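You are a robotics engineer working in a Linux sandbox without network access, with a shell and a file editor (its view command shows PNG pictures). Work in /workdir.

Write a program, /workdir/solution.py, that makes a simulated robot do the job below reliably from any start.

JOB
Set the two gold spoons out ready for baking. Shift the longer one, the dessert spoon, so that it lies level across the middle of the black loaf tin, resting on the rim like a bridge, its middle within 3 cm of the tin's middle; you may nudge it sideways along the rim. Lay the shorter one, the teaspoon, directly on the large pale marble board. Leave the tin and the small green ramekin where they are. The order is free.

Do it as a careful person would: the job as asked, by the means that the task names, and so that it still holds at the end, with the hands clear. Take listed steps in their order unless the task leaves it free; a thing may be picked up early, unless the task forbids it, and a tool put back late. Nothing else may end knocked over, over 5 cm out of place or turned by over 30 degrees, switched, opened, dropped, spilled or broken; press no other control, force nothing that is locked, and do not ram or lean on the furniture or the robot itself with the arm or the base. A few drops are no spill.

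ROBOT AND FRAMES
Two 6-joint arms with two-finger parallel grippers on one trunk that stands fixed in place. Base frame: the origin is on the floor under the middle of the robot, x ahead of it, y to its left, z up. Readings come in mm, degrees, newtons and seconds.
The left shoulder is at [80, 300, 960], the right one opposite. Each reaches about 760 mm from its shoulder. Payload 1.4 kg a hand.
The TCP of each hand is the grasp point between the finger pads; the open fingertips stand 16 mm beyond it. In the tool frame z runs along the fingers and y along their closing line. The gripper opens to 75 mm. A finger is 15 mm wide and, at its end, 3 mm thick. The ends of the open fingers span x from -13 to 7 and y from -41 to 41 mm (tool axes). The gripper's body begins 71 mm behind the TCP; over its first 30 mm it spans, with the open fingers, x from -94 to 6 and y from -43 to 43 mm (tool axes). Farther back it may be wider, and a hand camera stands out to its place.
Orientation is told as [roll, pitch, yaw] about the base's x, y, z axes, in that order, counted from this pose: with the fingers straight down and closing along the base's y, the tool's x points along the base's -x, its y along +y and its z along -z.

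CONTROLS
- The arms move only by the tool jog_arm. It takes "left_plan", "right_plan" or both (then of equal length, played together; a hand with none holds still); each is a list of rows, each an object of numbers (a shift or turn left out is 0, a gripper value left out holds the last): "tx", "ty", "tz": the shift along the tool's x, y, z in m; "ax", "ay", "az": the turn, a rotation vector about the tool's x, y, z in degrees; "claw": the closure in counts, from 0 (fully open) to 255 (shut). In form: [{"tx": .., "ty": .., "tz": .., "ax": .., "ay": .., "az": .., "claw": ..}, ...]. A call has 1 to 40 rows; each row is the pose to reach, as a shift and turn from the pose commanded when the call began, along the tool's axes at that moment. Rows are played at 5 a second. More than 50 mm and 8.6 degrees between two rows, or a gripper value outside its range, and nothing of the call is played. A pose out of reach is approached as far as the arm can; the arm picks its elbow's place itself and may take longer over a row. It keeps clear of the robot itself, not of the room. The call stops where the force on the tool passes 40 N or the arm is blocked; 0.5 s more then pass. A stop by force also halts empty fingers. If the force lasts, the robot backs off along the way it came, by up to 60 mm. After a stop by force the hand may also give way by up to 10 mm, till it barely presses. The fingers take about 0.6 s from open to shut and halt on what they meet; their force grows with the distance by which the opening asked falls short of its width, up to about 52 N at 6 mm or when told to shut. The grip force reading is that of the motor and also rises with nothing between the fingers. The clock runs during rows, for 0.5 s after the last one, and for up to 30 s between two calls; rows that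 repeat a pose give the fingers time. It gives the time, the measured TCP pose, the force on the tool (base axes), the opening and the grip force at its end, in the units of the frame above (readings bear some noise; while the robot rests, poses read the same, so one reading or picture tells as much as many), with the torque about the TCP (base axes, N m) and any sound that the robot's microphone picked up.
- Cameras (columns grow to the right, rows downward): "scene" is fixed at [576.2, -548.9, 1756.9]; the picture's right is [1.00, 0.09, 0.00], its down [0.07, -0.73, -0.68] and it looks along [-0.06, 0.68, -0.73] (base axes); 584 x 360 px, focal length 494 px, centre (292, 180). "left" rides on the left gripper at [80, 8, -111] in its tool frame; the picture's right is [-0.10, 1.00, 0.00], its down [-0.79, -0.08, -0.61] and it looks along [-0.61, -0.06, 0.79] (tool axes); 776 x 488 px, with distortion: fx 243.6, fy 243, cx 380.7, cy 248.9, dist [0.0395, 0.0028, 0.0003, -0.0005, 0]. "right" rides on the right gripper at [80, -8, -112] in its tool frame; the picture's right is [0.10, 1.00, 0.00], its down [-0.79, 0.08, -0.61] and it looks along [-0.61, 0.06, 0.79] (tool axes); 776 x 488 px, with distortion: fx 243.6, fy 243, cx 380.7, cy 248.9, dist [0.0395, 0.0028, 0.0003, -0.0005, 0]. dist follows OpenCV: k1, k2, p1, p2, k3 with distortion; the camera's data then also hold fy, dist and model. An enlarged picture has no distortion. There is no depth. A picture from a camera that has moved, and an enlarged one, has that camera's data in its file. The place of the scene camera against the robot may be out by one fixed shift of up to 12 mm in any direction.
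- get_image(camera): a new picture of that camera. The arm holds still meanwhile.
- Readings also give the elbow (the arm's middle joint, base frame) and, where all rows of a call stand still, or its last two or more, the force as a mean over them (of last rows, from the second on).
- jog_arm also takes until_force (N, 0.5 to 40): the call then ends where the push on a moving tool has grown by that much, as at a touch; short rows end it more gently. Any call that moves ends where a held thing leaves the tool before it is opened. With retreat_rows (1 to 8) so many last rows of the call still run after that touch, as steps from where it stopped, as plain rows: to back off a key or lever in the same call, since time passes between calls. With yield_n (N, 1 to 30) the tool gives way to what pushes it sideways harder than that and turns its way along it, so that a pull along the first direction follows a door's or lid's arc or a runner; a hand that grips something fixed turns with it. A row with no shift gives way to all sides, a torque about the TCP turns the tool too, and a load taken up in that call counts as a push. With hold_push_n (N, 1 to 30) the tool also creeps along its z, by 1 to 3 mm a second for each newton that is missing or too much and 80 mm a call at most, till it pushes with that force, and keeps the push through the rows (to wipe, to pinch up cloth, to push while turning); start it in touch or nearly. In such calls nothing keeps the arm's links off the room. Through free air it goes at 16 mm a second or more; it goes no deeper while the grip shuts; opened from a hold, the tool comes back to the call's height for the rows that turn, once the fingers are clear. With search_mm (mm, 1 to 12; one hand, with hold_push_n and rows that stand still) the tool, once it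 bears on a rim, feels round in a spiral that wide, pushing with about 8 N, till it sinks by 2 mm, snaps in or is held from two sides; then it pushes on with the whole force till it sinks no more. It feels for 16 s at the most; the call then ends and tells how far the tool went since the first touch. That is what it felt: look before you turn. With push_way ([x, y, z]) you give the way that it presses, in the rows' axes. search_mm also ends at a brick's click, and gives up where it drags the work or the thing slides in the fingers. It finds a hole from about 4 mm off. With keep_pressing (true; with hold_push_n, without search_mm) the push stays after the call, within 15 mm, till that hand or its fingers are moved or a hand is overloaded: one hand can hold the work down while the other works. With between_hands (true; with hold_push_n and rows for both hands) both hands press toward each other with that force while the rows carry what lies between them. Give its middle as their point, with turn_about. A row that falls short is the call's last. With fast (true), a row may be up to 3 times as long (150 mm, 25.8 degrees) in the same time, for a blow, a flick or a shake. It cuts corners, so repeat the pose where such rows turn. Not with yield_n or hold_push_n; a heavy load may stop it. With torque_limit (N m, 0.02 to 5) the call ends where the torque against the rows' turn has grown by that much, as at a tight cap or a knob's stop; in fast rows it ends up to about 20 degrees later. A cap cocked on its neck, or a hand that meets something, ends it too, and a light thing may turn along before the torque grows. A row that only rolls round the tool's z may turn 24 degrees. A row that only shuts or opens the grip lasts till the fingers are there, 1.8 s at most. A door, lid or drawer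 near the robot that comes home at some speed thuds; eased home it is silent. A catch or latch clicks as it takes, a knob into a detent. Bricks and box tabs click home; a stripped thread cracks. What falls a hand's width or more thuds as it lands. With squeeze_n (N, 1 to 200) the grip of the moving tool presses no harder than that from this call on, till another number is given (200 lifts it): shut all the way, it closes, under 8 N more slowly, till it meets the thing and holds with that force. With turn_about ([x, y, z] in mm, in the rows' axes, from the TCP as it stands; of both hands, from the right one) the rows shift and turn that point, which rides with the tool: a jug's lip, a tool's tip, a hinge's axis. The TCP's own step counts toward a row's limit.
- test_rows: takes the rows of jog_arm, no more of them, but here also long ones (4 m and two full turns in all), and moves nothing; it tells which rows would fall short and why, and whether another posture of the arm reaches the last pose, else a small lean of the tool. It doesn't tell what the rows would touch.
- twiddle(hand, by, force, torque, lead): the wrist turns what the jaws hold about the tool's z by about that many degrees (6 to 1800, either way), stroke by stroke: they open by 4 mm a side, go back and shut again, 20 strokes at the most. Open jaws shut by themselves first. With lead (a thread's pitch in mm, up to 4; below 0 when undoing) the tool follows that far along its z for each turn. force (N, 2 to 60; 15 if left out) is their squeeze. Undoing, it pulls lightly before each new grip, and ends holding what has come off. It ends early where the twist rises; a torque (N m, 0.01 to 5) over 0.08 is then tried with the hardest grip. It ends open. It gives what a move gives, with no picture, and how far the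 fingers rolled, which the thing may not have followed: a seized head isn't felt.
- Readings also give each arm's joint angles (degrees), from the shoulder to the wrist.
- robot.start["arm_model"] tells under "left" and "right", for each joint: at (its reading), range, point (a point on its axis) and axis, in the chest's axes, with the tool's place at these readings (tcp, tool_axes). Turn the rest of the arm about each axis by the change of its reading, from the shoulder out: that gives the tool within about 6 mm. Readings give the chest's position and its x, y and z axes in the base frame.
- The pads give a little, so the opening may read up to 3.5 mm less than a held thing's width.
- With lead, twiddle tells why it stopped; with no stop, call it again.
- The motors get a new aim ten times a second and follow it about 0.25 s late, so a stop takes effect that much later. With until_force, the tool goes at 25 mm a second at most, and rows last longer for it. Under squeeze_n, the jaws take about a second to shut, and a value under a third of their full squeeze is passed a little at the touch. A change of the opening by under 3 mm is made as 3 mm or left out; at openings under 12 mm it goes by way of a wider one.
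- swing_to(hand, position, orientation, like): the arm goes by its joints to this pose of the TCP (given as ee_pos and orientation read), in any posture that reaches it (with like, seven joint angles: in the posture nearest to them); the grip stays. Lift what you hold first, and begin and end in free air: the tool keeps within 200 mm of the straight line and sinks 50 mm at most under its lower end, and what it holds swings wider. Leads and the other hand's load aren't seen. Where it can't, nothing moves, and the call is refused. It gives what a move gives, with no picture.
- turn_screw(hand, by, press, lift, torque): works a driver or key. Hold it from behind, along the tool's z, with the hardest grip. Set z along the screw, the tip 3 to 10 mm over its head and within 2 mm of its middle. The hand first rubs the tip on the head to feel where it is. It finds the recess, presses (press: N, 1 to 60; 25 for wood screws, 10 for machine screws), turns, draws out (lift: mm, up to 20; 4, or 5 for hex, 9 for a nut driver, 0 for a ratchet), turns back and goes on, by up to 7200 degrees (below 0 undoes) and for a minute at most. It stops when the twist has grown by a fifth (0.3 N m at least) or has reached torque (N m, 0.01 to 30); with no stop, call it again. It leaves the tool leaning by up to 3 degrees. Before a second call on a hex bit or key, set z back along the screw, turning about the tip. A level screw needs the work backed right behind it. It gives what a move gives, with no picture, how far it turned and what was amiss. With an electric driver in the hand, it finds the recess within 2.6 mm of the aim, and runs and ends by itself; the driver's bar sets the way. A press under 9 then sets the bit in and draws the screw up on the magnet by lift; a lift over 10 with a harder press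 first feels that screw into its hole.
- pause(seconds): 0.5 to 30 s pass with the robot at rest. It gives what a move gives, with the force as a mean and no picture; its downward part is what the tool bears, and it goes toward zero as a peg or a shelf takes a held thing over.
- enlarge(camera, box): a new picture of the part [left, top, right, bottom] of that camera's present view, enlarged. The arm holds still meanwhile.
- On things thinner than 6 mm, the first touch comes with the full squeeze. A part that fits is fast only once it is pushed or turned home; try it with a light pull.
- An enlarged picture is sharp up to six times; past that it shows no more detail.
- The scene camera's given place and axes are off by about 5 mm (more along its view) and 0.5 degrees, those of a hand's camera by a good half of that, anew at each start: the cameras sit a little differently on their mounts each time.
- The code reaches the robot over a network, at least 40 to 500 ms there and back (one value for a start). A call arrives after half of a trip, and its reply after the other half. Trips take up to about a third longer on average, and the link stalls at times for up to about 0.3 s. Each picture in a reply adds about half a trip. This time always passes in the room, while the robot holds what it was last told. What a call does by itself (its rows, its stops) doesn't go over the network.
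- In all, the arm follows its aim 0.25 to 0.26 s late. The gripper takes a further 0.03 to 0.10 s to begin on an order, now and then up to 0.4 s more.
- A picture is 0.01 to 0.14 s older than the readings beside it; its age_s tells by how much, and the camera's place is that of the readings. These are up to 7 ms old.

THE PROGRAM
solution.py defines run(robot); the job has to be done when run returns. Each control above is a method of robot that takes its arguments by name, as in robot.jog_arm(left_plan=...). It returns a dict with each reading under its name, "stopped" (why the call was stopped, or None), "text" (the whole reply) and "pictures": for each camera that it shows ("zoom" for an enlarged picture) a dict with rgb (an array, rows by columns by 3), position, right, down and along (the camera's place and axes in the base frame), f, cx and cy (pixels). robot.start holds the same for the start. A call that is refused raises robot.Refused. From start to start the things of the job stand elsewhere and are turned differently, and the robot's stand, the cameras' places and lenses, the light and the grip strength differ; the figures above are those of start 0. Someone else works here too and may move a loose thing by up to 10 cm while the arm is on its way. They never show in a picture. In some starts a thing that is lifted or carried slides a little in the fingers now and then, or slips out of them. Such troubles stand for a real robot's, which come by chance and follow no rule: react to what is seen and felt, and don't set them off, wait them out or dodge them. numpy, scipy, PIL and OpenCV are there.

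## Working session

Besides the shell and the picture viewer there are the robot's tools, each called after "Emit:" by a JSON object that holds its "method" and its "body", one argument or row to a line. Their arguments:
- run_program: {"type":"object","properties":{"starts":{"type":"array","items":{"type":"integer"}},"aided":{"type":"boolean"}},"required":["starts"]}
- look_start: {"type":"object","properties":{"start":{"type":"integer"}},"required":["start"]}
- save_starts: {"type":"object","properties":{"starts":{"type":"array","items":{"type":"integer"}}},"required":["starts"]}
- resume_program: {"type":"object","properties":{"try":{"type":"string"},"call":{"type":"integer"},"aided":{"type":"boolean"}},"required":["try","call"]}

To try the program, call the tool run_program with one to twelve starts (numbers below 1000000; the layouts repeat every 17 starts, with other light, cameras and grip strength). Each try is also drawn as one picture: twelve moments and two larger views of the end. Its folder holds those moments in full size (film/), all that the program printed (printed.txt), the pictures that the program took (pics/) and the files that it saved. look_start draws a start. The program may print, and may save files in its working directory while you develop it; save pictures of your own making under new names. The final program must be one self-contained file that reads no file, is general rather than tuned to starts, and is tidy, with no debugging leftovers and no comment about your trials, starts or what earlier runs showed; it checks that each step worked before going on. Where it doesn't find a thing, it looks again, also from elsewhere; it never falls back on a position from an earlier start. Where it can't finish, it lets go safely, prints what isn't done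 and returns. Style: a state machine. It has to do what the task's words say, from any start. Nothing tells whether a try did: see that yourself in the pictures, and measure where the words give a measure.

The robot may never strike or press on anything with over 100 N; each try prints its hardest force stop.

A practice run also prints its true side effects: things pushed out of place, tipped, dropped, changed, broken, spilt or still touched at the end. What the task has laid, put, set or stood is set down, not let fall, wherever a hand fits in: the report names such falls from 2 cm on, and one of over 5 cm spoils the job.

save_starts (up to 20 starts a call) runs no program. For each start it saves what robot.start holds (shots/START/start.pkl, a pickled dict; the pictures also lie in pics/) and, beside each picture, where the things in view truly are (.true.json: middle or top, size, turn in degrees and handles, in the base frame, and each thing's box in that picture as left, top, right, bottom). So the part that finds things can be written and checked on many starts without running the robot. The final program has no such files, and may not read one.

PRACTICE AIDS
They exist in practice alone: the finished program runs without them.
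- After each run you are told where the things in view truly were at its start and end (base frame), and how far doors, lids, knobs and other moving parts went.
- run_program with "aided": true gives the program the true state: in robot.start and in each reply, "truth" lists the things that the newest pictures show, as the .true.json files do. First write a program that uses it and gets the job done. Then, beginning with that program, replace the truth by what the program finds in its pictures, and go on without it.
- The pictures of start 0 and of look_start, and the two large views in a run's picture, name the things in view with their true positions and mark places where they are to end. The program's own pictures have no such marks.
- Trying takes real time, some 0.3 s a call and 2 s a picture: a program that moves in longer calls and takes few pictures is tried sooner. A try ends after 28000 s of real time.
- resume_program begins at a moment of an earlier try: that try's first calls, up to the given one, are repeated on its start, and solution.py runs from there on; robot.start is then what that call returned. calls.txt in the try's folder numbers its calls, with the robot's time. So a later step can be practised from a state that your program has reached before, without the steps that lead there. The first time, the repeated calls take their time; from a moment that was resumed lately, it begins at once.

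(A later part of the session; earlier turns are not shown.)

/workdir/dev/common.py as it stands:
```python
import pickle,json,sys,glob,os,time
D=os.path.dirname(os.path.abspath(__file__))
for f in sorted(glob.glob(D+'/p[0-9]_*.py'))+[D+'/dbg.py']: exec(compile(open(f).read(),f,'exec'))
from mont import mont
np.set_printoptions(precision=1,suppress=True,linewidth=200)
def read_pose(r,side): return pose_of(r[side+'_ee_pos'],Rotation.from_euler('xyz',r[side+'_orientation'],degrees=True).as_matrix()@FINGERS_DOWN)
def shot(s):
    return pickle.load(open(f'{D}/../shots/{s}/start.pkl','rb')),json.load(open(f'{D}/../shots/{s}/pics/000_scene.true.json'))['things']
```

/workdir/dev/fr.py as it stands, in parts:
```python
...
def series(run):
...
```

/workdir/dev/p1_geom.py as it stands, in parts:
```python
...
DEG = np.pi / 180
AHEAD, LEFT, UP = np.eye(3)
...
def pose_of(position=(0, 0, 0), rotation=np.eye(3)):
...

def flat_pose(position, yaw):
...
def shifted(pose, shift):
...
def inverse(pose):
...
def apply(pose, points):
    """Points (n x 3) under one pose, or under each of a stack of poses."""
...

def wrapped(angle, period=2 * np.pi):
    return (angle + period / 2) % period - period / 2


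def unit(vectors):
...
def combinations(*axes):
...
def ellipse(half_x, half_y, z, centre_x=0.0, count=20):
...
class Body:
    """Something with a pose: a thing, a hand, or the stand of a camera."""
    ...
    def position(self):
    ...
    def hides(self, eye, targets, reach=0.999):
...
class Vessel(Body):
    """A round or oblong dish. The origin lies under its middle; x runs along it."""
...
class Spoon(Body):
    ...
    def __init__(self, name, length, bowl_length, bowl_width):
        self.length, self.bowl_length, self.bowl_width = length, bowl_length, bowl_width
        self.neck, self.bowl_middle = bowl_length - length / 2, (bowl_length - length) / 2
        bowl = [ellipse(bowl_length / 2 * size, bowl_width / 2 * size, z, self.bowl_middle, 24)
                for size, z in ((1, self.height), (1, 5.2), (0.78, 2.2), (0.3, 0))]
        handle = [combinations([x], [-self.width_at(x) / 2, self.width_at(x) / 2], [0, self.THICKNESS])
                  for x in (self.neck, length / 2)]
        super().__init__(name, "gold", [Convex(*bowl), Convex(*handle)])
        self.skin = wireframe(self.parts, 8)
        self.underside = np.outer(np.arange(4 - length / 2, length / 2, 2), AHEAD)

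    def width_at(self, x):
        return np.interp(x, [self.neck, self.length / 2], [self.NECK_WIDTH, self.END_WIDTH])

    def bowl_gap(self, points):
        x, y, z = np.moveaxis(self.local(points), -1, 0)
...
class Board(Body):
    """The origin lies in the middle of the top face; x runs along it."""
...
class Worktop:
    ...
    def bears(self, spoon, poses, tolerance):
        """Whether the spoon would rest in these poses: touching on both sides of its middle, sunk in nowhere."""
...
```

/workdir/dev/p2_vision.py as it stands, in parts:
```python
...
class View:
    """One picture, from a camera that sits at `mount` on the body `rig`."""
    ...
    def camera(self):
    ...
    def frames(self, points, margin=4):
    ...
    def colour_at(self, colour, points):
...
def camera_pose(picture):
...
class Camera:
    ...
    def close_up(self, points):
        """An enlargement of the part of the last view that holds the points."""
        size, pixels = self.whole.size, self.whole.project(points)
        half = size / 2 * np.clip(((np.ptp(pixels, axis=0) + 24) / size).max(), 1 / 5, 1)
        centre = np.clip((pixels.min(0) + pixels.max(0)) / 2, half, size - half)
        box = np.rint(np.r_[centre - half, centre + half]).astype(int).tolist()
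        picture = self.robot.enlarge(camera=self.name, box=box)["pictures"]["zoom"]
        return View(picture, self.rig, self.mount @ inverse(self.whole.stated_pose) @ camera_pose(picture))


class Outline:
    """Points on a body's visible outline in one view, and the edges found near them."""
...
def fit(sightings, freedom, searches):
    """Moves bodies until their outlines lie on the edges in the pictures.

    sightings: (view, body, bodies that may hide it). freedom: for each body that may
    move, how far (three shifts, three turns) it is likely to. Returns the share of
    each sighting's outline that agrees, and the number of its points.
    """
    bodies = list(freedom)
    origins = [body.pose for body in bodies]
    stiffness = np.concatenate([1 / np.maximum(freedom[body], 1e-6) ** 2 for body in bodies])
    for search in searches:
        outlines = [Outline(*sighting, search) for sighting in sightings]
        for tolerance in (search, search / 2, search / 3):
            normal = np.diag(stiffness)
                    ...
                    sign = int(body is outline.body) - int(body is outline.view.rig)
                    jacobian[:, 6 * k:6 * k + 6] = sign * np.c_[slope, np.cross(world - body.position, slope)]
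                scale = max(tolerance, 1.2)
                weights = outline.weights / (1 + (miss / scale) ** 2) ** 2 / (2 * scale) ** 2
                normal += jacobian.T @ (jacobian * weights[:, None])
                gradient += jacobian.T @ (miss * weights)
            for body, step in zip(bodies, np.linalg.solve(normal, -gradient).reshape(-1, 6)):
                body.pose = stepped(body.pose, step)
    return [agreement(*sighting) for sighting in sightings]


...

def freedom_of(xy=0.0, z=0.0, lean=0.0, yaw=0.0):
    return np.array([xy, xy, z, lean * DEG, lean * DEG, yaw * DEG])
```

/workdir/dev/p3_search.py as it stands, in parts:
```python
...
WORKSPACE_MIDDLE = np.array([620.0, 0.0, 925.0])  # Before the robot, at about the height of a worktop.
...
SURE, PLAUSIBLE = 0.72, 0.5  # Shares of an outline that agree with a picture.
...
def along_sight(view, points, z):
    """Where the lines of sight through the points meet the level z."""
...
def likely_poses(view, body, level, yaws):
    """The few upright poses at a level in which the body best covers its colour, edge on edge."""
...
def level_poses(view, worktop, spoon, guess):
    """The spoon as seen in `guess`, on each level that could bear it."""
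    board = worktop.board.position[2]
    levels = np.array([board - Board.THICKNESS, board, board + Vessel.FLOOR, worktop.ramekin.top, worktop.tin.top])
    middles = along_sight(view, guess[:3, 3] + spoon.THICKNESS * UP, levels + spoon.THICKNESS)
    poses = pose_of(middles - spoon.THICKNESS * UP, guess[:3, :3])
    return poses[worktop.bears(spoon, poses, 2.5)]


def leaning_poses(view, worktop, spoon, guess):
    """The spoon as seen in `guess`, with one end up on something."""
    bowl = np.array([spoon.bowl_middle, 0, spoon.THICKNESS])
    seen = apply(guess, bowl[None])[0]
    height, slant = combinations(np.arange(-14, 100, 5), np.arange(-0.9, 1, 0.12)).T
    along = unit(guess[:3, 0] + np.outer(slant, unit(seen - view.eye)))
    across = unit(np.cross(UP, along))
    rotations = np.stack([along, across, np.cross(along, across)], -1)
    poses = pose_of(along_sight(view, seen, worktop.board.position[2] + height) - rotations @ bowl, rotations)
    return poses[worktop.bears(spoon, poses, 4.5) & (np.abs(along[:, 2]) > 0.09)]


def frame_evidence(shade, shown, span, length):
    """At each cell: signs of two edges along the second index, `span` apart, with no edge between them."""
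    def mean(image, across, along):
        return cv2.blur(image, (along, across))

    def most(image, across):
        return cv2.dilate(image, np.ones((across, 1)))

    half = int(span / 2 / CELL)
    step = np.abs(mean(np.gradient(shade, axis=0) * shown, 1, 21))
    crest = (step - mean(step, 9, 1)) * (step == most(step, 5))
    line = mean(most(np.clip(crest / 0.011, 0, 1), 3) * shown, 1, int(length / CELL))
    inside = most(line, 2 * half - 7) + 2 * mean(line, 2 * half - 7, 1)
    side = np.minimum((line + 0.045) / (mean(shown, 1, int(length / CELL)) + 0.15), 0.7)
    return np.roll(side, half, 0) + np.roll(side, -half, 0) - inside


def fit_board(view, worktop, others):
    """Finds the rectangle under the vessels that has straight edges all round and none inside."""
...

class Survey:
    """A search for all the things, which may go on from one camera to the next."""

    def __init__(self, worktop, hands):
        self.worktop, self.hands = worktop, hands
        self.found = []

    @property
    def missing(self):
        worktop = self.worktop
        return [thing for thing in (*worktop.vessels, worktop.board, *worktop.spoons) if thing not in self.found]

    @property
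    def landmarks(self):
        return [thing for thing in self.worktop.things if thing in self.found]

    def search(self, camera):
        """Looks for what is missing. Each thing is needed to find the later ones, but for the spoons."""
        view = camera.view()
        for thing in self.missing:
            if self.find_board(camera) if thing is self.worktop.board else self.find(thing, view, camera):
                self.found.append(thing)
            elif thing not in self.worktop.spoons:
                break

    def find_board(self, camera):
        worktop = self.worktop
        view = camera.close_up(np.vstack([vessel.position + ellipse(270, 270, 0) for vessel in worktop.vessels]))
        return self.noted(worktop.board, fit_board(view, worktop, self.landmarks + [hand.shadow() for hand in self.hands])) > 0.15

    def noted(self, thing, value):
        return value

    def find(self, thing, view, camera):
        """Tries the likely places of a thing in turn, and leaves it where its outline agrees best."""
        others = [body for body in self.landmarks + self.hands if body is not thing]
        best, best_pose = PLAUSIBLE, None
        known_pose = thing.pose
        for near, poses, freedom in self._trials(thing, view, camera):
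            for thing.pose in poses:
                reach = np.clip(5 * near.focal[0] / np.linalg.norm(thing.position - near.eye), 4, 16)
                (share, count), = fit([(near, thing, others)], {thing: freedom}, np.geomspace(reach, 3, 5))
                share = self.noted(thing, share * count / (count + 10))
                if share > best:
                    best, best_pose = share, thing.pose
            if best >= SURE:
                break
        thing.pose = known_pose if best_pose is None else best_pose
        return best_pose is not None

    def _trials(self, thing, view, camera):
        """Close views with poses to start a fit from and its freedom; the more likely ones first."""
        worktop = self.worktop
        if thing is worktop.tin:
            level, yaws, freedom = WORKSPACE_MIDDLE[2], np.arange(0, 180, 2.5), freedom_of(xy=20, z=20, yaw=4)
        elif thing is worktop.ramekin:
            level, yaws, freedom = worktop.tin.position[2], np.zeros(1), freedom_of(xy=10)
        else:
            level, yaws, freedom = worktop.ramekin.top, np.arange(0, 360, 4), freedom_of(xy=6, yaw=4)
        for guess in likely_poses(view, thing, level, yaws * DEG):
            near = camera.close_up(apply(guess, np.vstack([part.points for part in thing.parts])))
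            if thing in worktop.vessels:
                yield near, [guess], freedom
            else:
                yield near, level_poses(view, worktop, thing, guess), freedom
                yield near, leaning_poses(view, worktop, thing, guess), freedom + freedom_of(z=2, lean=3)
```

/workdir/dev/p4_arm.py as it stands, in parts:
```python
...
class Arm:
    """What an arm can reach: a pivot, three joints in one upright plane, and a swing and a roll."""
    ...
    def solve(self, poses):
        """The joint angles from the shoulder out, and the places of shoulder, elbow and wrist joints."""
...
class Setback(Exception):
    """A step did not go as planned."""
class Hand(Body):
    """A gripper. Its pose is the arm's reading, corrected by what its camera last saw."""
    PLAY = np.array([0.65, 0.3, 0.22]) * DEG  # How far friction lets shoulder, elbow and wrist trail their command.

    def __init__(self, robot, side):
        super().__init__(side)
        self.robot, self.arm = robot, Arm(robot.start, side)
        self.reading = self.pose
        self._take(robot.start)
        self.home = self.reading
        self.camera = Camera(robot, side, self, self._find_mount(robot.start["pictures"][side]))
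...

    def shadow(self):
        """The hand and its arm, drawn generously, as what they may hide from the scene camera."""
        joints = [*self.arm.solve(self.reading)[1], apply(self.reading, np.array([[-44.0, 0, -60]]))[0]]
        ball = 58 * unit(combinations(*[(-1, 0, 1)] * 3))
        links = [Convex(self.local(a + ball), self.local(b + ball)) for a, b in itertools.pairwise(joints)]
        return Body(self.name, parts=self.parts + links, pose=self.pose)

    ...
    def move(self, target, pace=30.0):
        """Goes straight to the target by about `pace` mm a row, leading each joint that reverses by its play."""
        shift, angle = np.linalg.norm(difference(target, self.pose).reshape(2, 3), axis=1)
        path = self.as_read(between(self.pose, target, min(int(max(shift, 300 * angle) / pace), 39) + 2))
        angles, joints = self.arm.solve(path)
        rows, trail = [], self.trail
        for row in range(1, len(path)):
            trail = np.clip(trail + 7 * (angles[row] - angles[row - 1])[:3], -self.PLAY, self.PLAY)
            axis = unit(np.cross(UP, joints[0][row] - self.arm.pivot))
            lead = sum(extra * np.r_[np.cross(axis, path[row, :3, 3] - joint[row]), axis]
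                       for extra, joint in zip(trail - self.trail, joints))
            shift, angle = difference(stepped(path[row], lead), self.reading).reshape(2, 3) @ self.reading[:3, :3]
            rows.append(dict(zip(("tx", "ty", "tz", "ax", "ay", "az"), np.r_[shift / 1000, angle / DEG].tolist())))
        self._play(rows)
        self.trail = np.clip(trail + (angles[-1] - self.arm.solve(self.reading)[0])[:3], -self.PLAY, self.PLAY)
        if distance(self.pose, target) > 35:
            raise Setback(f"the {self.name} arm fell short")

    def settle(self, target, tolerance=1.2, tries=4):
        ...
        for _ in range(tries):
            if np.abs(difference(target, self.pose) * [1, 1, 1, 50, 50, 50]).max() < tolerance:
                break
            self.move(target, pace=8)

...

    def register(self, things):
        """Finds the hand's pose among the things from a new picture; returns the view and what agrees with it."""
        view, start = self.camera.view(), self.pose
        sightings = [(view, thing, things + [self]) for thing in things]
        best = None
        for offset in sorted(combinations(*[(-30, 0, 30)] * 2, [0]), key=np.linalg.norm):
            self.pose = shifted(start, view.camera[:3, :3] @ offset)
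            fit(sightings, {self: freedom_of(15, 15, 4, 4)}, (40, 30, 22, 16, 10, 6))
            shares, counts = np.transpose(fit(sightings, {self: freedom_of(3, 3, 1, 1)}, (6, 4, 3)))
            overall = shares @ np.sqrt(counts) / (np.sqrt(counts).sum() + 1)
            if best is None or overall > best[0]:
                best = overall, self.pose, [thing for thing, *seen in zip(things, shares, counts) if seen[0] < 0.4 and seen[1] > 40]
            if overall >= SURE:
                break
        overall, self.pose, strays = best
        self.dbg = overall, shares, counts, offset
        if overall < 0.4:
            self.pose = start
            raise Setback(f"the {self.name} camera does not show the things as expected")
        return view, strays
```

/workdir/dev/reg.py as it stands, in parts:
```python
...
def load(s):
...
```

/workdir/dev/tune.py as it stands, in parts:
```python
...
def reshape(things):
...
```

Emit:
{"method": "run_program", "body": {
  "starts": [28]
}}

```text
start 28: the program ran to its end; ended at 85 s after 42 calls; force stops 0; side effects: none; picture: runs/013_start28/film.png
truly, at the start (base frame, mm): dessert spoon middle [607.0, -39.0, 999.0], turned 94.0 degrees; loaf tin middle [600.0, 45.0, 961.0], turned 94.0 degrees; teaspoon middle [595.0, 246.0, 972.0], turned 94.0 degrees; marble pastry board middle [684.0, 132.0, 918.0], turned 7.0 degrees; ramekin middle [595.0, 246.0, 947.0], turned 4.0 degrees
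truly, at the end (base frame, mm): dessert spoon middle [607.0, -39.0, 999.0], turned 94.0 degrees; loaf tin middle [600.0, 45.0, 961.0], turned 94.0 degrees; teaspoon middle [595.0, 246.0, 972.0], turned 94.0 degrees; marble pastry board middle [684.0, 132.0, 918.0], turned 7.0 degrees; ramekin middle [595.0, 246.0, 947.0], turned 4.0 degrees; radio volume knob middle [966.0, 177.0, 1042.0], turned to 0.0 degrees (shut 0.0, open 210.0); radio tuning knob middle [1004.0, 63.0, 1042.0], turned to 0.0 degrees (shut 0.0, open 240.0); radio middle [990.0, 121.0, 972.0], turned -72.0 degrees
truly, parts that move: radio volume knob turns from 0 (shut) to 210 (open) degrees: 0 at the start, 0 to 0 on the way, 0 at the end; radio tuning knob turns from 0 (shut) to 240 (open) degrees: 0 at the start, 0 to 0 on the way, 0 at the end
-0.1  0.1] q [32.5 61.6 32.5]
e [ 1.1 -1.9 -7.4] cmd-meas [ 0.16 -1.26  0.99 -0.88  0.22  0.21] ik-j [-0.  0. -0.] q [30.5 64.9 30.9]
e [ 1.1 -2.1 -7.3] cmd-meas [ 0.18 -1.23  0.94 -0.82  0.17  0.14] ik-j [-0.1  0.1 -0. ] q [28.7 67.7 29.6]
e [ 1.3 -1.7 -6.3] cmd-meas [ 0.13 -1.15  0.95 -0.82  0.14  0.17] ik-j [-0.1  0.2 -0.1] q [27.  70.1 28.6]
back
e [1.5 2.7 3.2] cmd-meas [-0.44  0.32 -0.02  0.15 -0.6  -0.35] ik-j [-0.1  0.1 -0. ] q [38.3 50.7 36.9]
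3 rows hold
e [ 1.8 -2.1 -9.1] cmd-meas [ 0.07 -1.62  1.37 -0.97  0.02  0.09] ik-j [-0.1  0.2 -0.2] q [37.5 53.8 36. ]
e [ 2.3 -1.8 -8.1] cmd-meas [ 0.05 -1.66  1.58 -1.11  0.1   0.15] ik-j [ 0.  -0.1  0.1] q [35.  57.8 34. ]
e [ 2.  -1.7 -8.1] cmd-meas [ 0.07 -1.51  1.29 -0.96  0.13  0.14] ik-j [-0.1  0.   0.1] q [32.8 61.5 32.3]
e [ 0.8 -2.2 -7.3] cmd-meas [ 0.21 -1.23  0.98 -0.9   0.26  0.25] ik-j [-0.1  0.1 -0. ] q [30.5 64.9 30.9]
e [ 0.8 -1.  -7.9] cmd-meas [ 0.1  -1.02  0.48 -0.58  0.19  0.15] ik-j [-0.1  0.1  0. ] q [28.5 68.2 29.3]
e [ 1.8 -0.7 -7.8] cmd-meas [ 0.02 -1.16  0.65 -0.55  0.13  0.12] ik-j [-0.1  0.1 -0.1] q [27.  70.5 28.3]
back
e [2.  2.  3.5] cmd-meas [-0.4   0.    0.58 -0.14 -0.57 -0.32] ik-j [-0.  -0.1  0.1] q [38.5 50.3 37.1]
z steps
e [2.1 2.  5.1] cmd-meas [-0.43 -0.13  1.17 -0.57 -0.68 -0.41] ik-j [-0.  0. -0.] q [38.5 50.4 37. ]
e [ 1.3  2.3 -0.2] cmd-meas [-0.39 -0.22  0.54 -0.52 -0.56 -0.32] ik-j [-0.1  0.1  0.1] q [38.5 51.7 36.3]
e [1.2 1.9 0.2] cmd-meas [-0.34 -0.36  0.89 -0.79 -0.52 -0.33] ik-j [-0.1  0.2 -0. ] q [38.5 52.  36.1]
e [ 1.4  1.1 -0.4] cmd-meas [-0.27 -0.52  1.01 -0.77 -0.47 -0.29] ik-j [-0.1  0.1 -0. ] q [38.5 52.6 35.5]
e [ 1.5  1.2 -3.3] cmd-meas [-0.28 -0.64  0.71 -0.61 -0.44 -0.31] ik-j [-0.1  0.1 -0. ] q [38.4 53.6 34.8]
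e [ 1.8  1.  -2.4] cmd-meas [-0.28 -0.81  1.21 -0.93 -0.44 -0.31] ik-j [-0.1  0.   0. ] q [38.5 53.9 34.5]
e [ 1.6  1.  -5.2] cmd-meas [-0.29 -0.7   0.46 -0.41 -0.5  -0.28] ik-j [ 0.  -0.   0.1] q [38.4 54.  34.5]
e [ 1.7  1.  -4.6] cmd-meas [-0.3  -0.5   0.12 -0.04 -0.54 -0.31] ik-j [-0.2  0.2 -0. ] q [38.5 53.4 34.8]
e [ 1.8  1.  -3.1] cmd-meas [-0.29 -0.45  0.27 -0.09 -0.48 -0.3 ] ik-j [-0.1 -0.   0.1] q [38.5 52.8 35.3]
e [ 1.4  1.  -4.8] cmd-meas [-0.24 -0.29 -0.35  0.29 -0.36 -0.24] ik-j [-0.1 -0.   0.1] q [38.5 52.7 35.5]
e [ 1.3  1.  -1.5] cmd-meas [-0.24 -0.19  0.07  0.04 -0.39 -0.22] ik-j [ 0.  -0.1  0.1] q [38.5 51.6 36.3]
e [1.3 1.4 0.7] cmd-meas [-0.31  0.08 -0.06  0.2  -0.55 -0.31] ik-j [-0.1  0.2 -0.1] q [38.5 50.7 36.9]
```

```bash
cd /workdir; head -26 runs/013_start28/printed.txt
```

```text
3 rows
e [  0.9  -0.7 -10.1] cmd-meas [ 0.01 -0.92 -0.09 -0.07  0.02  0.02] ik-j [-0.2  0.3 -0.2] q [36.9 55.2 35.1]
e [ 1.  -0.9 -8. ] cmd-meas [ 0.06 -1.07  0.57 -0.58  0.15  0.13] ik-j [-0.1  0.1 -0.1] q [34.5 58.6 33.7]
e [ 0.6 -1.2 -7.4] cmd-meas [ 0.13 -1.01  0.59 -0.65  0.22  0.15] ik-j [-0.1  0.1 -0. ] q [32.3 62.1 32.1]
e [ 0.3 -1.6 -6.9] cmd-meas [ 0.18 -1.05  0.78 -0.89  0.23  0.22] ik-j [-0.1  0.1 -0. ] q [30.3 65.  30.9]
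e [-0.5 -2.  -6.8] cmd-meas [ 0.26 -0.86  0.5  -0.77  0.24  0.19] ik-j [-0.2  0.1  0. ] q [28.4 68.1 29.5]
e [ 1.1 -1.5 -6.5] cmd-meas [ 0.15 -1.13  0.9  -0.86  0.24  0.2 ] ik-j [-0.1  0.   0. ] q [26.9 70.3 28.5]
back
e [0.5 2.9 3.9] cmd-meas [-0.39  0.58 -0.28  0.15 -0.56 -0.32] ik-j [-0.1  0.1 -0. ] q [38.  51.  36.9]
14 rows
e [ 0.7 -2.4 -7.8] cmd-meas [ 0.22 -1.37  1.2  -0.98  0.27  0.21] ik-j [-0.1  0.1  0. ] q [37.3 54.1 35.8]
e [ 0.9 -2.  -7.7] cmd-meas [ 0.15 -1.17  0.77 -0.63  0.15  0.17] ik-j [-0.2  0.2 -0.2] q [34.7 58.3 33.8]
e [ 0.3 -2.6 -7.9] cmd-meas [ 0.25 -1.17  0.78 -0.76  0.19  0.23] ik-j [-0.1  0.1 -0. ] q [32.5 61.9 32.2]
e [-0.2 -1.4 -8.1] cmd-meas [ 0.19 -0.85  0.21 -0.51  0.24  0.23] ik-j [-0.1  0.2 -0.1] q [30.2 65.5 30.6]
e [ 0.5 -1.5 -7.9] cmd-meas [ 0.15 -1.11  0.7  -0.84  0.19  0.2 ] ik-j [-0.1  0.1 -0. ] q [28.6 67.9 29.6]
e [ 1.3 -1.3 -6.8] cmd-meas [ 0.11 -1.14  0.86 -0.79  0.21  0.18] ik-j [-0.1  0.1  0. ] q [26.9 70.3 28.4]
back
e [0.3 2.3 2.9] cmd-meas [-0.32  0.54 -0.43  0.26 -0.5  -0.31] ik-j [-0.  0.  0.] q [38.  51.2 36.7]
ease
e [ 1.  -1.5 -8.1] cmd-meas [ 0.09 -1.33  1.11 -0.98  0.11  0.2 ] ik-j [-0.1  0.1  0. ] q [37.2 54.2 35.8]
e [ 1.3 -1.5 -7.8] cmd-meas [ 0.07 -1.18  0.76 -0.6   0.08  0.12] ik-j [-0.1  0.3 -0.2] q [34.7 58.3 33.8]
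e [ 1.3 -1.4 -6.8] cmd-meas [ 0.09 -1.35  1.34 -1.17  0.14  0.15] ik-j [ 0.  -0.1  0.1] q [32.5 61.6 32.5]
e [ 1.1 -1.9 -7.4] cmd-meas [ 0.16 -1.26  0.99 -0.88  0.22  0.21] ik-j [-0.  0. -0.] q [30.5 64.9 30.9]
e [ 1.1 -2.1 -7.3] cmd-meas [ 0.18 -1.23  0.94 -0.82  0.17  0.14] ik-j [-0.1  0.1 -0. ] q [28.7 67.7 29.6]
e [ 1.3 -1.7 -6.3] cmd-meas [ 0.13 -1.15  0.95 -0.82  0.14  0.17] ik-j [-0.1  0.2 -0.1] q [27.  70.1 28.6]
back
```

```bash
cd /workdir/dev; cat > fr2.py <<'EOF'
from fr import *
runs=[os.path.basename(os.path.dirname(p)) for p in sorted(glob.glob('../runs/*/log.pkl'))]
data=[]
for r in runs:
    try: S=series(r)
    except Exception as e: continue
    for side,R in S.items():
        if len(R)<8: continue
        data.append((r,side,R))
np.set_printoptions(precision=2)
for r,side,R in data:
    pc,pm=R[0][0][-1],R[0][1]; up=[[] for _ in range(6)]; dn=[[] for _ in range(6)]
    for p,m,x in R[1:]:
        lag=p[-1]-m; dm=m-pm
        if np.abs(lag).max()<3:
            for j in range(6):
                if dm[j]>0.6: up[j].append(lag[j])
                if dm[j]<-0.6: dn[j].append(lag[j])
        pc,pm=p[-1],m
    u=np.array([np.median(a) if a else np.nan for a in up]); d=np.array([np.median(a) if a else np.nan for a in dn])
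    print(r,side[0],len(R),'half',(u-d)/2,'centre',(u+d)/2)
EOF
python3 fr2.py
```

```text
007_start0 l 64 half [0.12 0.73 0.37 0.47 0.23 0.22] centre [ 0.09 -0.09 -0.21  0.02 -0.01  0.02]
007_start10 l 49 half [0.33 0.72 0.29 0.24 0.19 0.07] centre [-0.2  -0.11  0.02 -0.05 -0.02  0.03]
007_start11 l 39 half [0.21 0.64 0.39 0.53 0.26 0.27] centre [ 0.01  0.04 -0.12 -0.06  0.06 -0.03]
007_start11 r 33 half [0.24 0.52 0.37 0.22 0.23 0.28] centre [-0.01  0.09  0.06 -0.23 -0.16  0.05]
007_start12 l 75 half [0.26 0.64 0.44 0.2  0.36 0.21] centre [-0.04 -0.12  0.08 -0.03 -0.12  0.09]
007_start16 r 64 half [0.32 0.78 0.54 0.36 0.38 0.5 ] centre [ 0.09  0.01 -0.27  0.01  0.02  0.11]
007_start2 l 35 half [0.2  0.78 0.56 0.61 0.23 0.04] centre [ 0.06 -0.16 -0.   -0.27  0.11  0.31]
007_start2 r 33 half [-0.    0.66  0.31  0.36  0.12 -0.09] centre [ 0.36  0.19 -0.16 -0.01  0.2   0.35]
007_start3 r 70 half [0.23 0.73 0.36 0.36 0.25 0.02] centre [-0.11 -0.05 -0.13  0.01 -0.07 -0.27]
007_start8 l 39 half [0.17 0.48 0.43 0.39 0.14 0.18] centre [ 0.08  0.24 -0.06 -0.21  0.04  0.01]
007_start8 r 33 half [0.22 0.59 0.34 0.28 0.27 0.27] centre [-0.02 -0.07 -0.13  0.01  0.01 -0.02]
011_start28 l 92 half [0.22 0.66 0.3  0.25 0.2  0.2 ] centre [-0.03 -0.16 -0.04  0.09 -0.09  0.03]
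011_start33 r 118 half [0.18 0.74 0.37 0.3  0.21 0.28] centre [-0.06 -0.21 -0.03 -0.03 -0.08 -0.07]
```

```bash
cd /workdir/dev; cat > fr3.py <<'EOF'
from fr import *
runs=[os.path.basename(os.path.dirname(p)) for p in sorted(glob.glob('../runs/*/log.pkl'))]
data=[]
for r in runs:
    try: S=series(r)
    except Exception as e: continue
    st=pickle.load(open(f'../runs/{r}/log.pkl','rb'))[0][2]
    for side,R in S.items():
        if len(R)>8: data.append((Arm(st,side),R))
def jac(arm,m,x):
    x=np.array(x); out=np.array([np.cos(m[0]*DEG),np.sin(m[0]*DEG),0]); ax=np.cross(UP,out)
    d=lambda p: np.sin(p*DEG)*out+np.cos(p*DEG)*UP
    s=arm.pivot+20*out; e=s+264*d(m[1]); f=e+252.3*d(m[1]+m[2]-13.8)
    return np.array([np.cross(UP,x-arm.pivot),np.cross(ax,x-s),np.cross(ax,x-e),np.cross(ax,x-f)]).T*DEG
def ev(w,mode,g=0):
    E=[]
    for arm,R in data:
        pc,pm=R[0][0][-1][:4],R[0][1][:4]; trail=np.zeros(4)
        for p,m,x in R[1:]:
            p=p[:,:4]; t=trail; c=pc
            for row in p: t=np.clip(t+row-c,-w,w); c=row
            pred=pm+(c-pc)-(t-trail); err=m[:4]-pred; dm=m[:4]-pm
            if np.abs(c-m[:4]).max()<3 and 0.01<np.abs(c-pc).max()<9: E.append(jac(arm,m,x)@err)
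            if mode=='pure': trail=t
            if mode=='fb': trail=np.clip(t-g*err,-w,w)
            if mode=='abs': trail=np.clip(c-m[:4],-w,w)
            if mode=='mix': trail=np.clip(t*(1-g)+g*(c-m[:4]),-w,w)
            pc,pm=c,m[:4]
    E=np.array(E); h=np.hypot(E[:,0],E[:,1]); z=np.abs(E[:,2])
    return f'n {len(E)} z rms {np.sqrt((z**2).mean()):.1f} p95 {np.percentile(z,95):.1f} max {z.max():.1f} | h rms {np.sqrt((h**2).mean()):.1f} p95 {np.percentile(h,95):.1f}'
W=np.array([0.22,0.68,0.38,0.33])
print('none',ev(W*0,'pure'))
for s in (0.5,0.7,0.85,1,1.2):
    for mode,g in (('pure',0),('fb',1),('abs',0),('mix',0.5)): print(s,mode,ev(W*s,mode,g))
for w in ([0.15,0.55,0,0],[0.15,0.55,0.3,0],[0.15,0.55,0.2,0.2],[0.15,0.6,0.3,0.25],[0,0.6,0.3,0.25],[0.15,0.6,0.4,0.4]): print(w,ev(np.array(w),'pure'))
EOF
python3 fr3.py
```

```text
none n 529 z rms 5.2 p95 11.9 max 18.3 | h rms 2.1 p95 3.3
0.5 pure n 529 z rms 3.6 p95 8.0 max 15.5 | h rms 1.9 p95 2.4
0.5 fb n 529 z rms 4.2 p95 9.0 max 16.4 | h rms 1.9 p95 2.8
0.5 abs n 529 z rms 3.3 p95 7.2 max 13.1 | h rms 1.8 p95 2.4
0.5 mix n 529 z rms 3.3 p95 7.2 max 13.1 | h rms 1.8 p95 2.3
0.7 pure n 529 z rms 3.0 p95 6.1 max 15.5 | h rms 1.8 p95 2.4
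0.7 fb n 529 z rms 3.6 p95 7.4 max 16.4 | h rms 1.9 p95 2.5
0.7 abs n 529 z rms 2.9 p95 6.0 max 13.1 | h rms 1.8 p95 2.3
0.7 mix n 529 z rms 2.9 p95 5.8 max 13.1 | h rms 1.8 p95 2.3
0.85 pure n 529 z rms 2.8 p95 6.0 max 15.5 | h rms 1.8 p95 2.5
0.85 fb n 529 z rms 3.3 p95 6.7 max 16.4 | h rms 1.8 p95 2.6
0.85 abs n 529 z rms 2.7 p95 5.8 max 13.1 | h rms 1.8 p95 2.3
0.85 mix n 529 z rms 2.6 p95 5.6 max 13.1 | h rms 1.7 p95 2.3
1 pure n 529 z rms 2.7 p95 5.4 max 15.0 | h rms 1.8 p95 2.5
1 fb n 529 z rms 3.1 p95 6.5 max 15.7 | h rms 1.8 p95 2.6
1 abs n 529 z rms 2.6 p95 5.2 max 13.1 | h rms 1.7 p95 2.3
1 mix n 529 z rms 2.5 p95 5.0 max 13.1 | h rms 1.7 p95 2.3
1.2 pure n 529 z rms 2.7 p95 5.1 max 13.1 | h rms 1.8 p95 2.6
1.2 fb n 529 z rms 2.9 p95 5.6 max 13.1 | h rms 1.8 p95 2.6
1.2 abs n 529 z rms 2.6 p95 5.1 max 13.1 | h rms 1.8 p95 2.5
1.2 mix n 529 z rms 2.4 p95 4.8 max 13.1 | h rms 1.7 p95 2.3
[0.15, 0.55, 0, 0] n 529 z rms 3.1 p95 6.5 max 15.5 | h rms 1.9 p95 2.6
[0.15, 0.55, 0.3, 0] n 529 z rms 2.9 p95 5.8 max 15.5 | h rms 1.9 p95 2.7
[0.15, 0.55, 0.2, 0.2] n 529 z rms 2.9 p95 6.0 max 15.5 | h rms 1.8 p95 2.4
[0.15, 0.6, 0.3, 0.25] n 529 z rms 2.8 p95 5.6 max 15.5 | h rms 1.8 p95 2.4
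[0, 0.6, 0.3, 0.25] n 529 z rms 2.8 p95 5.6 max 15.5 | h rms 2.0 p95 2.6
[0.15, 0.6, 0.4, 0.4] n 529 z rms 2.8 p95 6.1 max 15.5 | h rms 1.8 p95 2.5
```

```bash
cd /workdir; sed -n '160,260p' runs/011_start28/trace.txt | cut -c1-200; cat runs/011_start28/printed.txt; ls runs/011_start28
```

```text
 SEARCH 8 scene {'loa': [0.75], 'ram': [0.78], 'mar': [0.46], 'des': [0.83], 'tea': [0.57, 0.6, 0.78]}
  FOUND loaf tin 599.8 56.2 918.2 94.5 -0.0
  FOUND ramekin 594.0 254.3 918.2 -0.0 0.0
  FOUND marble board 679.5 139.2 918.2 97.0 0.0
  FOUND dessert spoon 598.9 55.3 988.2 2.6 0.0
  FOUND teaspoon 593.9 255.3 960.2 4.5 0.0
  cpu 6.3
STATE choose call 91
  plan teaspoon left cost 3.8 tilt 50 roll 0 along -2 goal [708.1 299.9 918.2] -7 margin 38
STATE approach call 91
   jog 119.1 l 3 pos [392.4 299.9 882. ] w 20.4 F [-3.6  0.1 -0.3]   
   jog 121.3 l 8 pos [ 291.5  300.3 1074.2] w 20.4 F [-1.   1.  -3.2]   
        miss [ 1.5 -0.3  1. ] [ 0.  -0.7 -0.2] of 217
   jog 123.8 l 8 pos [ 521.5  263.6 1068. ] w 20.4 F [-5.6  1.7 -3.6]   
        miss [-0.7  3.8 -5.2] [0.1 1.  0.1] of 234
 REG 9 err [ -2.8   9.8 -10.1] [ 0.6 -0.1 -0.1] 0.86 0.96/112 0.92/85 0.67/30 0.93/46 [0. 0.]
  plan teaspoon left cost 5.3 tilt 50 roll -7 along -2 goal [706.2 315.8 918.2] 5 margin 32
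STATE straddle call 95
   jog 125.6 l 1 pos [ 518.8  273.3 1058.1] w 20.4 F [-3.9  1.5 -2.2]   
        miss [ 0.1 -0.1  0.2] [ 0.  -0.1 -0.1] of 0
   jog 127.3 l 5 pos [ 583.1  256.8 1004.2] w 20.4 F [-7.  -0.3 -1.8]   
        miss [-0.2 -1.6  0. ] [ 0.6  0.  -0.2] of 85
   jog 128.6 l 3 pos [586.5 257.8 995.3] w 20.4 F [ 0.2 -0.8  2.2]   
        miss [ 3.2 -0.6  3.1] [-0.2 -0.4  0.1] of 12
   jog 129.5 l 1 pos [584.  258.1 989.3] w 20.4 F [ 8.2 -0.9  2.1]   
        miss [ 0.7 -0.3 -2.9] [-0.2  0.1 -0. ] of 5
   jog 130.4 l 1 pos [583.7 258.  990.8] w 20.4 F [ 3.8 -1.2 -1.3]   
        miss [ 0.4 -0.4 -1.4] [-0.2  0.   0. ] of 3
 LOOK 10 err [ -2.5   8.1 -10. ] [ 0.7  0.3 -0.4] grip off [ 0.6  1.5 20.6] [-0.1  0.4 -0.5] 0.64/66 0.95/123 1.00/25 0.80/59 shows 1.00 spoon [593.9 254.3 960.1] 4.7
   jog 131.7 l 1 pos [582.3 257.6 991.8] w 20.4 F [ 7.7 -1.2  2.4]   
        miss [-1.   0.2 -0.3] [ 0.1  0.  -0.1] of 2
   jog 132.8 l 2 pos [583.6 256.6 983.4] w 20.4 F [-1.1 -0.4  2.1]   
        miss [0.7 0.4 2.4] [ 0.  -0.3 -0. ] of 11
   jog 134.1 l 3 pos [582.3 255.4 967.6] w 20.4 F [ 1.2 -0.1  2.5]   
        miss [-1.2  0.7 -2.7] [0.  0.1 0. ] of 13
   jog 135.0 l 1 pos [582.2 255.1 966.8] w 20.4 F [-4.3  1.1 -0.3]   
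        miss [-1.3  0.4 -3.5] [0.1 0.2 0.1] of 3
   jog 136.0 l 1 pos [584.4 255.8 969.6] w 20.4 F [-9.1  1.2 -2.7]   
        miss [ 0.9  1.1 -0.7] [0.  0.1 0.1] of 4
 LOOK 11 err [-3.7  9.7 -8.7] [ 0.3  0.3 -0.4] grip off [-0.3  2.6  0.5] [-0.4  0.   0.2] 0.74/84 0.90/94 0.00/0 0.66/47 shows 0.56 spoon [594.2 254.5 960.2] 4.7
   jog 137.3 l 1 pos [585.  254.5 970.2] w 20.4 F [-8.4  2.  -3.2]   
        miss [ 1.3 -0.3 -0.2] [-0.2  0.1  0.1] of 3
   jog 138.2 l 1 pos [584.9 254.4 971.1] w 20.4 F [ 1.3  0.1 -2.7]   
        miss [ 1.2 -0.4  0.7] [-0.2 -0.   0.1] of 1
STATE pick_up call 109
   jog 140.5 l 3 pos [584.8 254.3 970.9] w 6.8 F [1.7 0.2 0.2]   
STATE carry call 110
   jog 141.9 l 3 pos [584.8 254.2 980. ] w 6.8 F [-0.7  1.  -2.3]   
        miss [ 0.  -0.1 -2.9] [ 0.   0.4 -0. ] of 12
   jog 143.2 l 3 pos [583.6 254.  995. ] w 6.8 F [-3.8  1.  -3.8]   
        miss [-1.2 -0.3  0.1] [-0.   0.3 -0. ] of 15
 LOOK 12 err [-3.2 10.2 -9.6] [ 0.7  0.3 -0.3] grip off [-0.5  0.6 -0.2] [ 0.3 -1.5 -0.3] 0.73/79 0.97/133 0.96/27 0.39/38 shows 0.94 spoon [594.7 253.6 983.8] 5.1
   jog 145.3 l 5 pos [605.8 264.3 992.5] w 2.9 F [-7.2  0.9 -2.6]   
        miss [-0.6 -2.5  1.9] [ 0.  -0.2  0.2] of 26
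   jog 146.3 l 5 pos [607.1 264.  993.8] w 0.0 F [ 0.9 -0.4  0.6] stopped in row 1 (left hand): the held thing left the tool; the commanded pose is now the measured one  
STATE set_down call 115
STATE let_go call 115
   jog 147.8 l 3 pos [607.1 264.2 993.8] w 19.9 F [ 0.9 -0.9  0.9]   
   jog 148.9 l 2 pos [ 606.4  264.8 1002.1] w 19.9 F [-7.1  0.5 -3.2]   
        miss [-0.9 -0.7 -2.6] [0.  0.2 0.1] of 11
   jog 150.2 l 3 pos [ 608.8  266.5 1017.8] w 19.9 F [-6.  -0.2 -1.8]   
        miss [ 1.3 -0.3  2.2] [-0.1 -0.5  0.2] of 14
STATE withdraw call 118
   jog 151.1 l 1 pos [ 608.8  266.5 1017.9] w 19.9 F [-5.  -0.5 -1.3]   
        miss [0.  0.  0.1] [ 0. -0.  0.] of 0
   jog 152.6 l 4 pos [ 577.4  268.9 1072. ] w 19.9 F [-5.1  0.6 -5.5]   
        miss [ 1.8  0.4 -1.2] [ 0.2  0.3 -0.3] of 64
   jog 153.5 l 1 pos [ 575.1  268.8 1076.6] w 19.9 F [ 5.6 -1.   3.7]   
        miss [-0.5  0.3  3.4] [ 0.  -0.2 -0. ] of 2
   jog 156.2 l 10 pos [ 289.2  300.4 1076.8] w 19.9 F [ 2.6 -0.8  2.6]   
        miss [-0.8 -0.2  3.6] [-0.4 -0.5  0.2] of 292
   jog 158.5 l 8 pos [391.3 301.2 884.1] w 19.9 F [-6.2 -0.4  0.4]   
        miss [-6.2  0.2 -1.2] [-0.   1.1 -0.1] of 220
STATE survey call 123
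 SEARCH 13 scene {'loa': [0.78], 'ram': [0.82], 'mar': [0.47], 'des': [0.83], 'tea': [0.71, 0.66, 0.36, 0.42, 0.19, 0.18, 0.17, 0.18, 0.15, 0.16, 0.16, 0.17, 0.16, 0.14]}
  FOUND loaf tin 599.8 56.4 918.0 94.5 -0.0
  FOUND ramekin 594.3 254.5 918.0 -0.0 -0.0
  FOUND marble board 679.6 139.4 918.0 97.0 0.0
  FOUND dessert spoon 598.9 55.5 988.0 2.6 0.0
  FOUND teaspoon 629.5 258.8 960.0 49.7 -0.0
  cpu 6.7
STATE choose call 132
CARRY: the left arm stopped in row 1 (left hand): the held thing left the tool; the commanded pose is now the measured one
No hand can get at the teaspoon.
Done: the dessert spoon lies across the middle of the tin.
Not done: the teaspoon does not lie on the board.
calls.txt
film
film.png
log.pkl
look00_search.jpg
look01_reg.jpg
look02_loc.jpg
look03_loc.jpg
look04_search.jpg
look05_reg.jpg
look06_loc.jpg
look07_loc.jpg
look08_search.jpg
look09_reg.jpg
look10_loc.jpg
look11_loc.jpg
look12_loc.jpg
look13_search.jpg
pics
printed.txt
solution.py
trace.txt
```

```bash
cd /workdir/dev; cp -r /workdir/dev /workdir/dev_bak_011; python3 - <<'EOF'
import re
def sub(f,a,b,n=1):
    s=open(f).read(); assert s.count(a)>=1,(f,a[:60]); assert n!=1 or s.count(a)==1,(f,a[:60],s.count(a)); open(f,'w').write(s.replace(a,b))
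# ---- arm
sub('p4_arm.py','PLAY = np.array([0.65, 0.3, 0.22]) * DEG','PLAY = np.array([0.62, 0.35, 0.3]) * DEG')
sub('p4_arm.py',"        self.trail = np.clip(trail + (angles[-1] - self.arm.solve(self.reading)[0])[:3], -self.PLAY, self.PLAY)\n","        self.trail = trail\n")
sub('p4_arm.py',"[1, 1, 1, 50, 50, 50]","[1, 1, 0.5, 50, 50, 50]")
s=open('p4_arm.py').read()
s=s[:s.index('    def register(self')]+'''    def register(self, things):
        """Finds the hand's pose among the things from a new picture; returns the things that are out of place."""
        view, start = self.camera.view(), self.pose
        sightings = [(view, thing, things + [self]) for thing in things]
        best, best_pose = 0.4, None
        for offset in sorted(combinations(*[(-30, 0, 30)] * 2, [0]), key=np.linalg.norm):
            self.pose = shifted(start, view.camera[:3, :3] @ offset)
            fit(sightings, {self: freedom_of(15, 15, 4, 4)}, (40, 30, 22, 16, 10, 6))
            shares, counts = fit(sightings, {self: freedom_of(3, 3, 1, 1)}, (6, 4, 3))
            overall = shares @ np.sqrt(counts) / (np.sqrt(counts).sum() + 1)
            if overall > best:
                best, best_pose = overall, self.pose
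            if best >= SURE:
                break
        self.pose = start if best_pose is None else best_pose
        if best_pose is None:
            raise Setback(f"the {self.name} camera does not show the things as expected")
        return list(itertools.compress(things, absent(*agreement(sightings), 0.4)))
'''
open('p4_arm.py','w').write(s)
sub('p4_arm.py','''    def shadow(self):''','''    def likeness(self):
        """The hand as it stands now, for pictures that are used after it has moved on."""
        return Body(self.name, parts=self.parts, pose=self.pose)

    def shadow(self):''')
# ---- vision
s=open('p2_vision.py').read()
a=s.index('    return [agreement(*sighting)'); b=s.index('def freedom_of')
s=s[:a]+'''    return agreement(sightings)


def agreement(sightings):
    """The share of each sighting's outline that lies on an edge in the picture, and the number of its points."""
    agreeing = [Outline(*sighting, 4).agreeing() for sighting in sightings]
    counts = np.array([len(good) for good in agreeing])
    return np.array([good.sum() for good in agreeing]) / np.maximum(counts, 1), counts


def absent(shares, counts, least):
    """Which outlines are well in sight, yet hardly show."""
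    return (shares < least) & (counts > 30)


'''+s[b:]
s=s.replace('''how far (three shifts, three turns) it is likely to. Returns the share of
    each sighting's outline that agrees, and the number of its points.''','''how far (three shifts, three turns) it is likely to. Returns the agreement.''')
s=s.replace('''        return View(picture, self.rig, self.mount @ inverse(self.whole.stated_pose) @ camera_pose(picture))''','''        stand = Body("stand", pose=self.whole.camera)
        return View(picture, stand, inverse(self.whole.stated_pose) @ camera_pose(picture))''')
open('p2_vision.py','w').write(s)
# ---- search
s=open('p3_search.py').read()
a=s.index('def leaning_poses'); b=s.index('def frame_evidence')
s=s[:a]+'''def leaning_poses(sightings, worktop, spoon, guess):
    """The few poses with one end up on something that best cover the gold; `guess` gives the line in the first view."""
    view = sightings[0][0]
    sight = unit(guess[:3, 3] - view.eye)
    line = unit(guess[:3, 0] - (guess[:3, 0] @ sight) * sight)
    slide, height, swing = combinations(np.arange(-42, 43, 6), np.arange(-8, 80, 4), np.arange(0, 360, 5) * DEG).T
    along = np.outer(np.cos(swing), line) + np.outer(np.sin(swing), sight)
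    across = unit(np.cross(UP, along))
    middles = along_sight(view, guess[:3, 3] + np.outer(slide, line), worktop.board.position[2] + height)
    poses = pose_of(middles, np.stack([along, across, np.cross(along, across)], -1))
    poses = poses[(np.abs(along[:, 2]) > 0.08) & (np.abs(along[:, 2]) < 0.85)]
    poses = poses[worktop.bears(spoon, poses, 4.5)]
    points = apply(poses, np.vstack([spoon.within, spoon.around])).reshape(-1, 3)
    signs = np.r_[np.ones(len(spoon.within)), -np.ones(len(spoon.around))]
    scores = np.zeros(len(poses))
    for view, _, others in sightings:
        shown = view.frames(points) & ~np.any([body.hides(view.eye, points) for body in others], axis=0)
        gold = np.minimum(2 * view.colour_at("gold", points), 1) - np.tile(signs > 0, len(poses)) * 0.4
        scores += (gold * shown).reshape(len(poses), len(signs)) @ signs
    return poses[np.argsort(-scores)[:6]]


'''+s[b:]
a=s.index('class Survey')
s=s[:a]+'''class Survey:
    """A search for all the things, which may go on from one camera to the next."""
    LEVEL, LEANING = freedom_of(xy=6, yaw=4), freedom_of(6, 3, 4, 4)

    def __init__(self, worktop, hands):
        self.worktop, self.hands = worktop, hands
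        self.found = []
        self.evidence = {}  # For each thing, the sightings that it was found by.

    @property
    def missing(self):
        worktop = self.worktop
        return [thing for thing in (*worktop.vessels, worktop.board, *worktop.spoons) if thing not in self.found]

    @property
    def landmarks(self):
        return [thing for thing in self.worktop.things if thing in self.found]

    def search(self, camera):
        """Looks for what is missing. Each thing is needed to find the later ones, but for the spoons."""
        camera.view()
        for thing in self.missing:
            if self._find_board(camera) if thing is self.worktop.board else self._fit(thing, self._trials(thing, camera)):
                self.found.append(thing)
            elif thing not in self.worktop.spoons:
                break

    def confirm(self, spoon, view):
        """Settles with a view from another side how the spoon lies: one view leaves its height and slant open."""
        return self._fit(spoon, self._spoon_trials([self.evidence[spoon][0], self._sighting(view, spoon)], spoon.pose))

    def _sighting(self, view, thing):
        others = [body for body in self.landmarks if body is not thing]
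        return view, thing, others + [hand.likeness() for hand in self.hands]

    def _find_board(self, camera):
        worktop = self.worktop
        view = camera.close_up(np.vstack([vessel.position + ellipse(270, 270, 0) for vessel in worktop.vessels]))
        return fit_board(view, worktop, self.landmarks + [hand.shadow() for hand in self.hands]) > 0.15

    def _fit(self, thing, trials):
        """Fits the thing from each trial's poses, and leaves it where its outline agrees best."""
        best, best_pose = PLAUSIBLE, None
        known_pose, lead = thing.pose, 0.0
        for sightings, poses, freedom in trials:
            view = sightings[0][0]
            for thing.pose in poses:
                reach = np.clip(5 * view.focal[0] / np.linalg.norm(thing.position - view.eye), 4, 16)
                shares, counts = fit(sightings, {thing: freedom}, np.geomspace(reach, 3, 5))
                share = np.mean(shares * counts / (counts + 10))
                if share > best + lead:
                    best, best_pose, self.evidence[thing] = share, thing.pose, sightings
            if best >= SURE:
                break
            lead = 0.0 if best_pose is None else 0.04  # A less likely trial has to be clearly better.
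        thing.pose = known_pose if best_pose is None else best_pose
        return best_pose is not None

    def _trials(self, thing, camera):
        """Close views with poses to start a fit from and its freedom; the more likely ones first."""
        worktop = self.worktop
        if thing is worktop.tin:
            level, yaws, freedom = WORKSPACE_MIDDLE[2], np.arange(0, 180, 2.5), freedom_of(xy=20, z=20, yaw=4)
        elif thing is worktop.ramekin:
            level, yaws, freedom = worktop.tin.position[2], np.zeros(1), freedom_of(xy=10)
        else:
            level, yaws, freedom = worktop.ramekin.top, np.arange(0, 360, 4), None
        for guess in likely_poses(camera.whole, thing, level, yaws * DEG):
            near = camera.close_up(apply(guess, np.vstack([part.points for part in thing.parts])))
            if thing in worktop.vessels:
                yield [self._sighting(near, thing)], [guess], freedom
            else:
                yield from self._spoon_trials([self._sighting(near, thing)], guess)

    def _spoon_trials(self, sightings, guess):
        view, spoon, _ = sightings[0]
        yield sightings, level_poses(view, self.worktop, spoon, guess), self.LEVEL
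        yield sightings, leaning_poses(sightings, self.worktop, spoon, guess), self.LEANING
'''
s=s.replace('''    """The spoon as seen in `guess`, on each level that could bear it."""
    board = worktop.board.position[2]
    levels = np.array([board - Board.THICKNESS, board, board + Vessel.FLOOR, worktop.ramekin.top, worktop.tin.top])
    middles = along_sight(view, guess[:3, 3] + spoon.THICKNESS * UP, levels + spoon.THICKNESS)
    poses = pose_of(middles - spoon.THICKNESS * UP, guess[:3, :3])
''','''    """The spoon as seen in `guess`, on each level that could bear it."""
    board = worktop.board.position[2]
    levels = np.array([board - Board.THICKNESS, board, board + Vessel.FLOOR, worktop.ramekin.top, worktop.tin.top])
    middles, ends = (along_sight(view, point, levels + spoon.THICKNESS)
                     for point in apply(guess, combinations([0, 20], [0], [spoon.THICKNESS])))
    poses = flat_pose(middles - spoon.THICKNESS * UP, np.arctan2(*(ends - middles).T[1::-1]))
''')
open('p3_search.py','w').write(s)
sub('p1_geom.py','''        self.underside = np.outer(np.arange(4 - length / 2, length / 2, 2), AHEAD)
''','''        self.underside = np.outer(np.arange(4 - length / 2, length / 2, 2), AHEAD)
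        self.within = np.vstack([ellipse(bowl_length / 3, bowl_width / 3, 5, self.bowl_middle, 8),
                                 np.linspace([self.neck, 0, 2], [length / 2 - 3, 0, 2], 14)])
        self.around = np.vstack([ellipse(bowl_length / 2 + 7, bowl_width / 2 + 7, 5, self.bowl_middle, 8),
                                 combinations(length / 2 + np.array([4, 8, 12]), [0], [2])])
''')
sub('p1_geom.py','''def wrapped(''','''def pitch_of(pose):
    return -np.arcsin(pose[..., 2, 0])


def wrapped(''')
EOF
grep -n "agreement(\|shows(\|fit(" p*.py | grep -v def
```

```text
p2_vision.py:192:    return agreement(sightings)
p3_search.py:149:            if self._find_board(camera) if thing is self.worktop.board else self._fit(thing, self._trials(thing, camera)):
p3_search.py:156:        return self._fit(spoon, self._spoon_trials([self.evidence[spoon][0], self._sighting(view, spoon)], spoon.pose))
p3_search.py:175:                shares, counts = fit(sightings, {thing: freedom}, np.geomspace(reach, 3, 5))
p4_arm.py:120:        fit([(View(picture, camera, pose_of()), fingers, [palm])],
p4_arm.py:194:            fit(sightings, {self: freedom_of(15, 15, 4, 4)}, (40, 30, 22, 16, 10, 6))
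p4_arm.py:195:            shares, counts = fit(sightings, {self: freedom_of(3, 3, 1, 1)}, (6, 4, 3))
p4_arm.py:204:        return list(itertools.compress(things, absent(*agreement(sightings), 0.4)))
p6_job.py:238:            fit(sightings, {hand: freedom_of(3, 3, 1, 1)}, (16, 10, 6))
p6_job.py:239:            r = fit(sightings, {hand: freedom_of(3, 3, 1, 1), spoon: freedom_of(1.5, 0.5, 0.5, 1)}, (6, 4, 3))
p6_job.py:242:            r = fit([s for s in sightings if s[1] is not spoon], {hand: freedom_of(1, 1, 0.5, 0.5)}, (12, 8, 5, 3))
p6_job.py:244:            r += fit([(view, spoon, things + [hand])], {spoon: freedom_of(4, 1, 2, 2)}, (16, 10, 6, 4))
p6_job.py:246:        self.dbg = r, shows(view, spoon, things + [hand])
p6_job.py:247:        if shows(view, spoon, things + [hand]) < 0.3:
```

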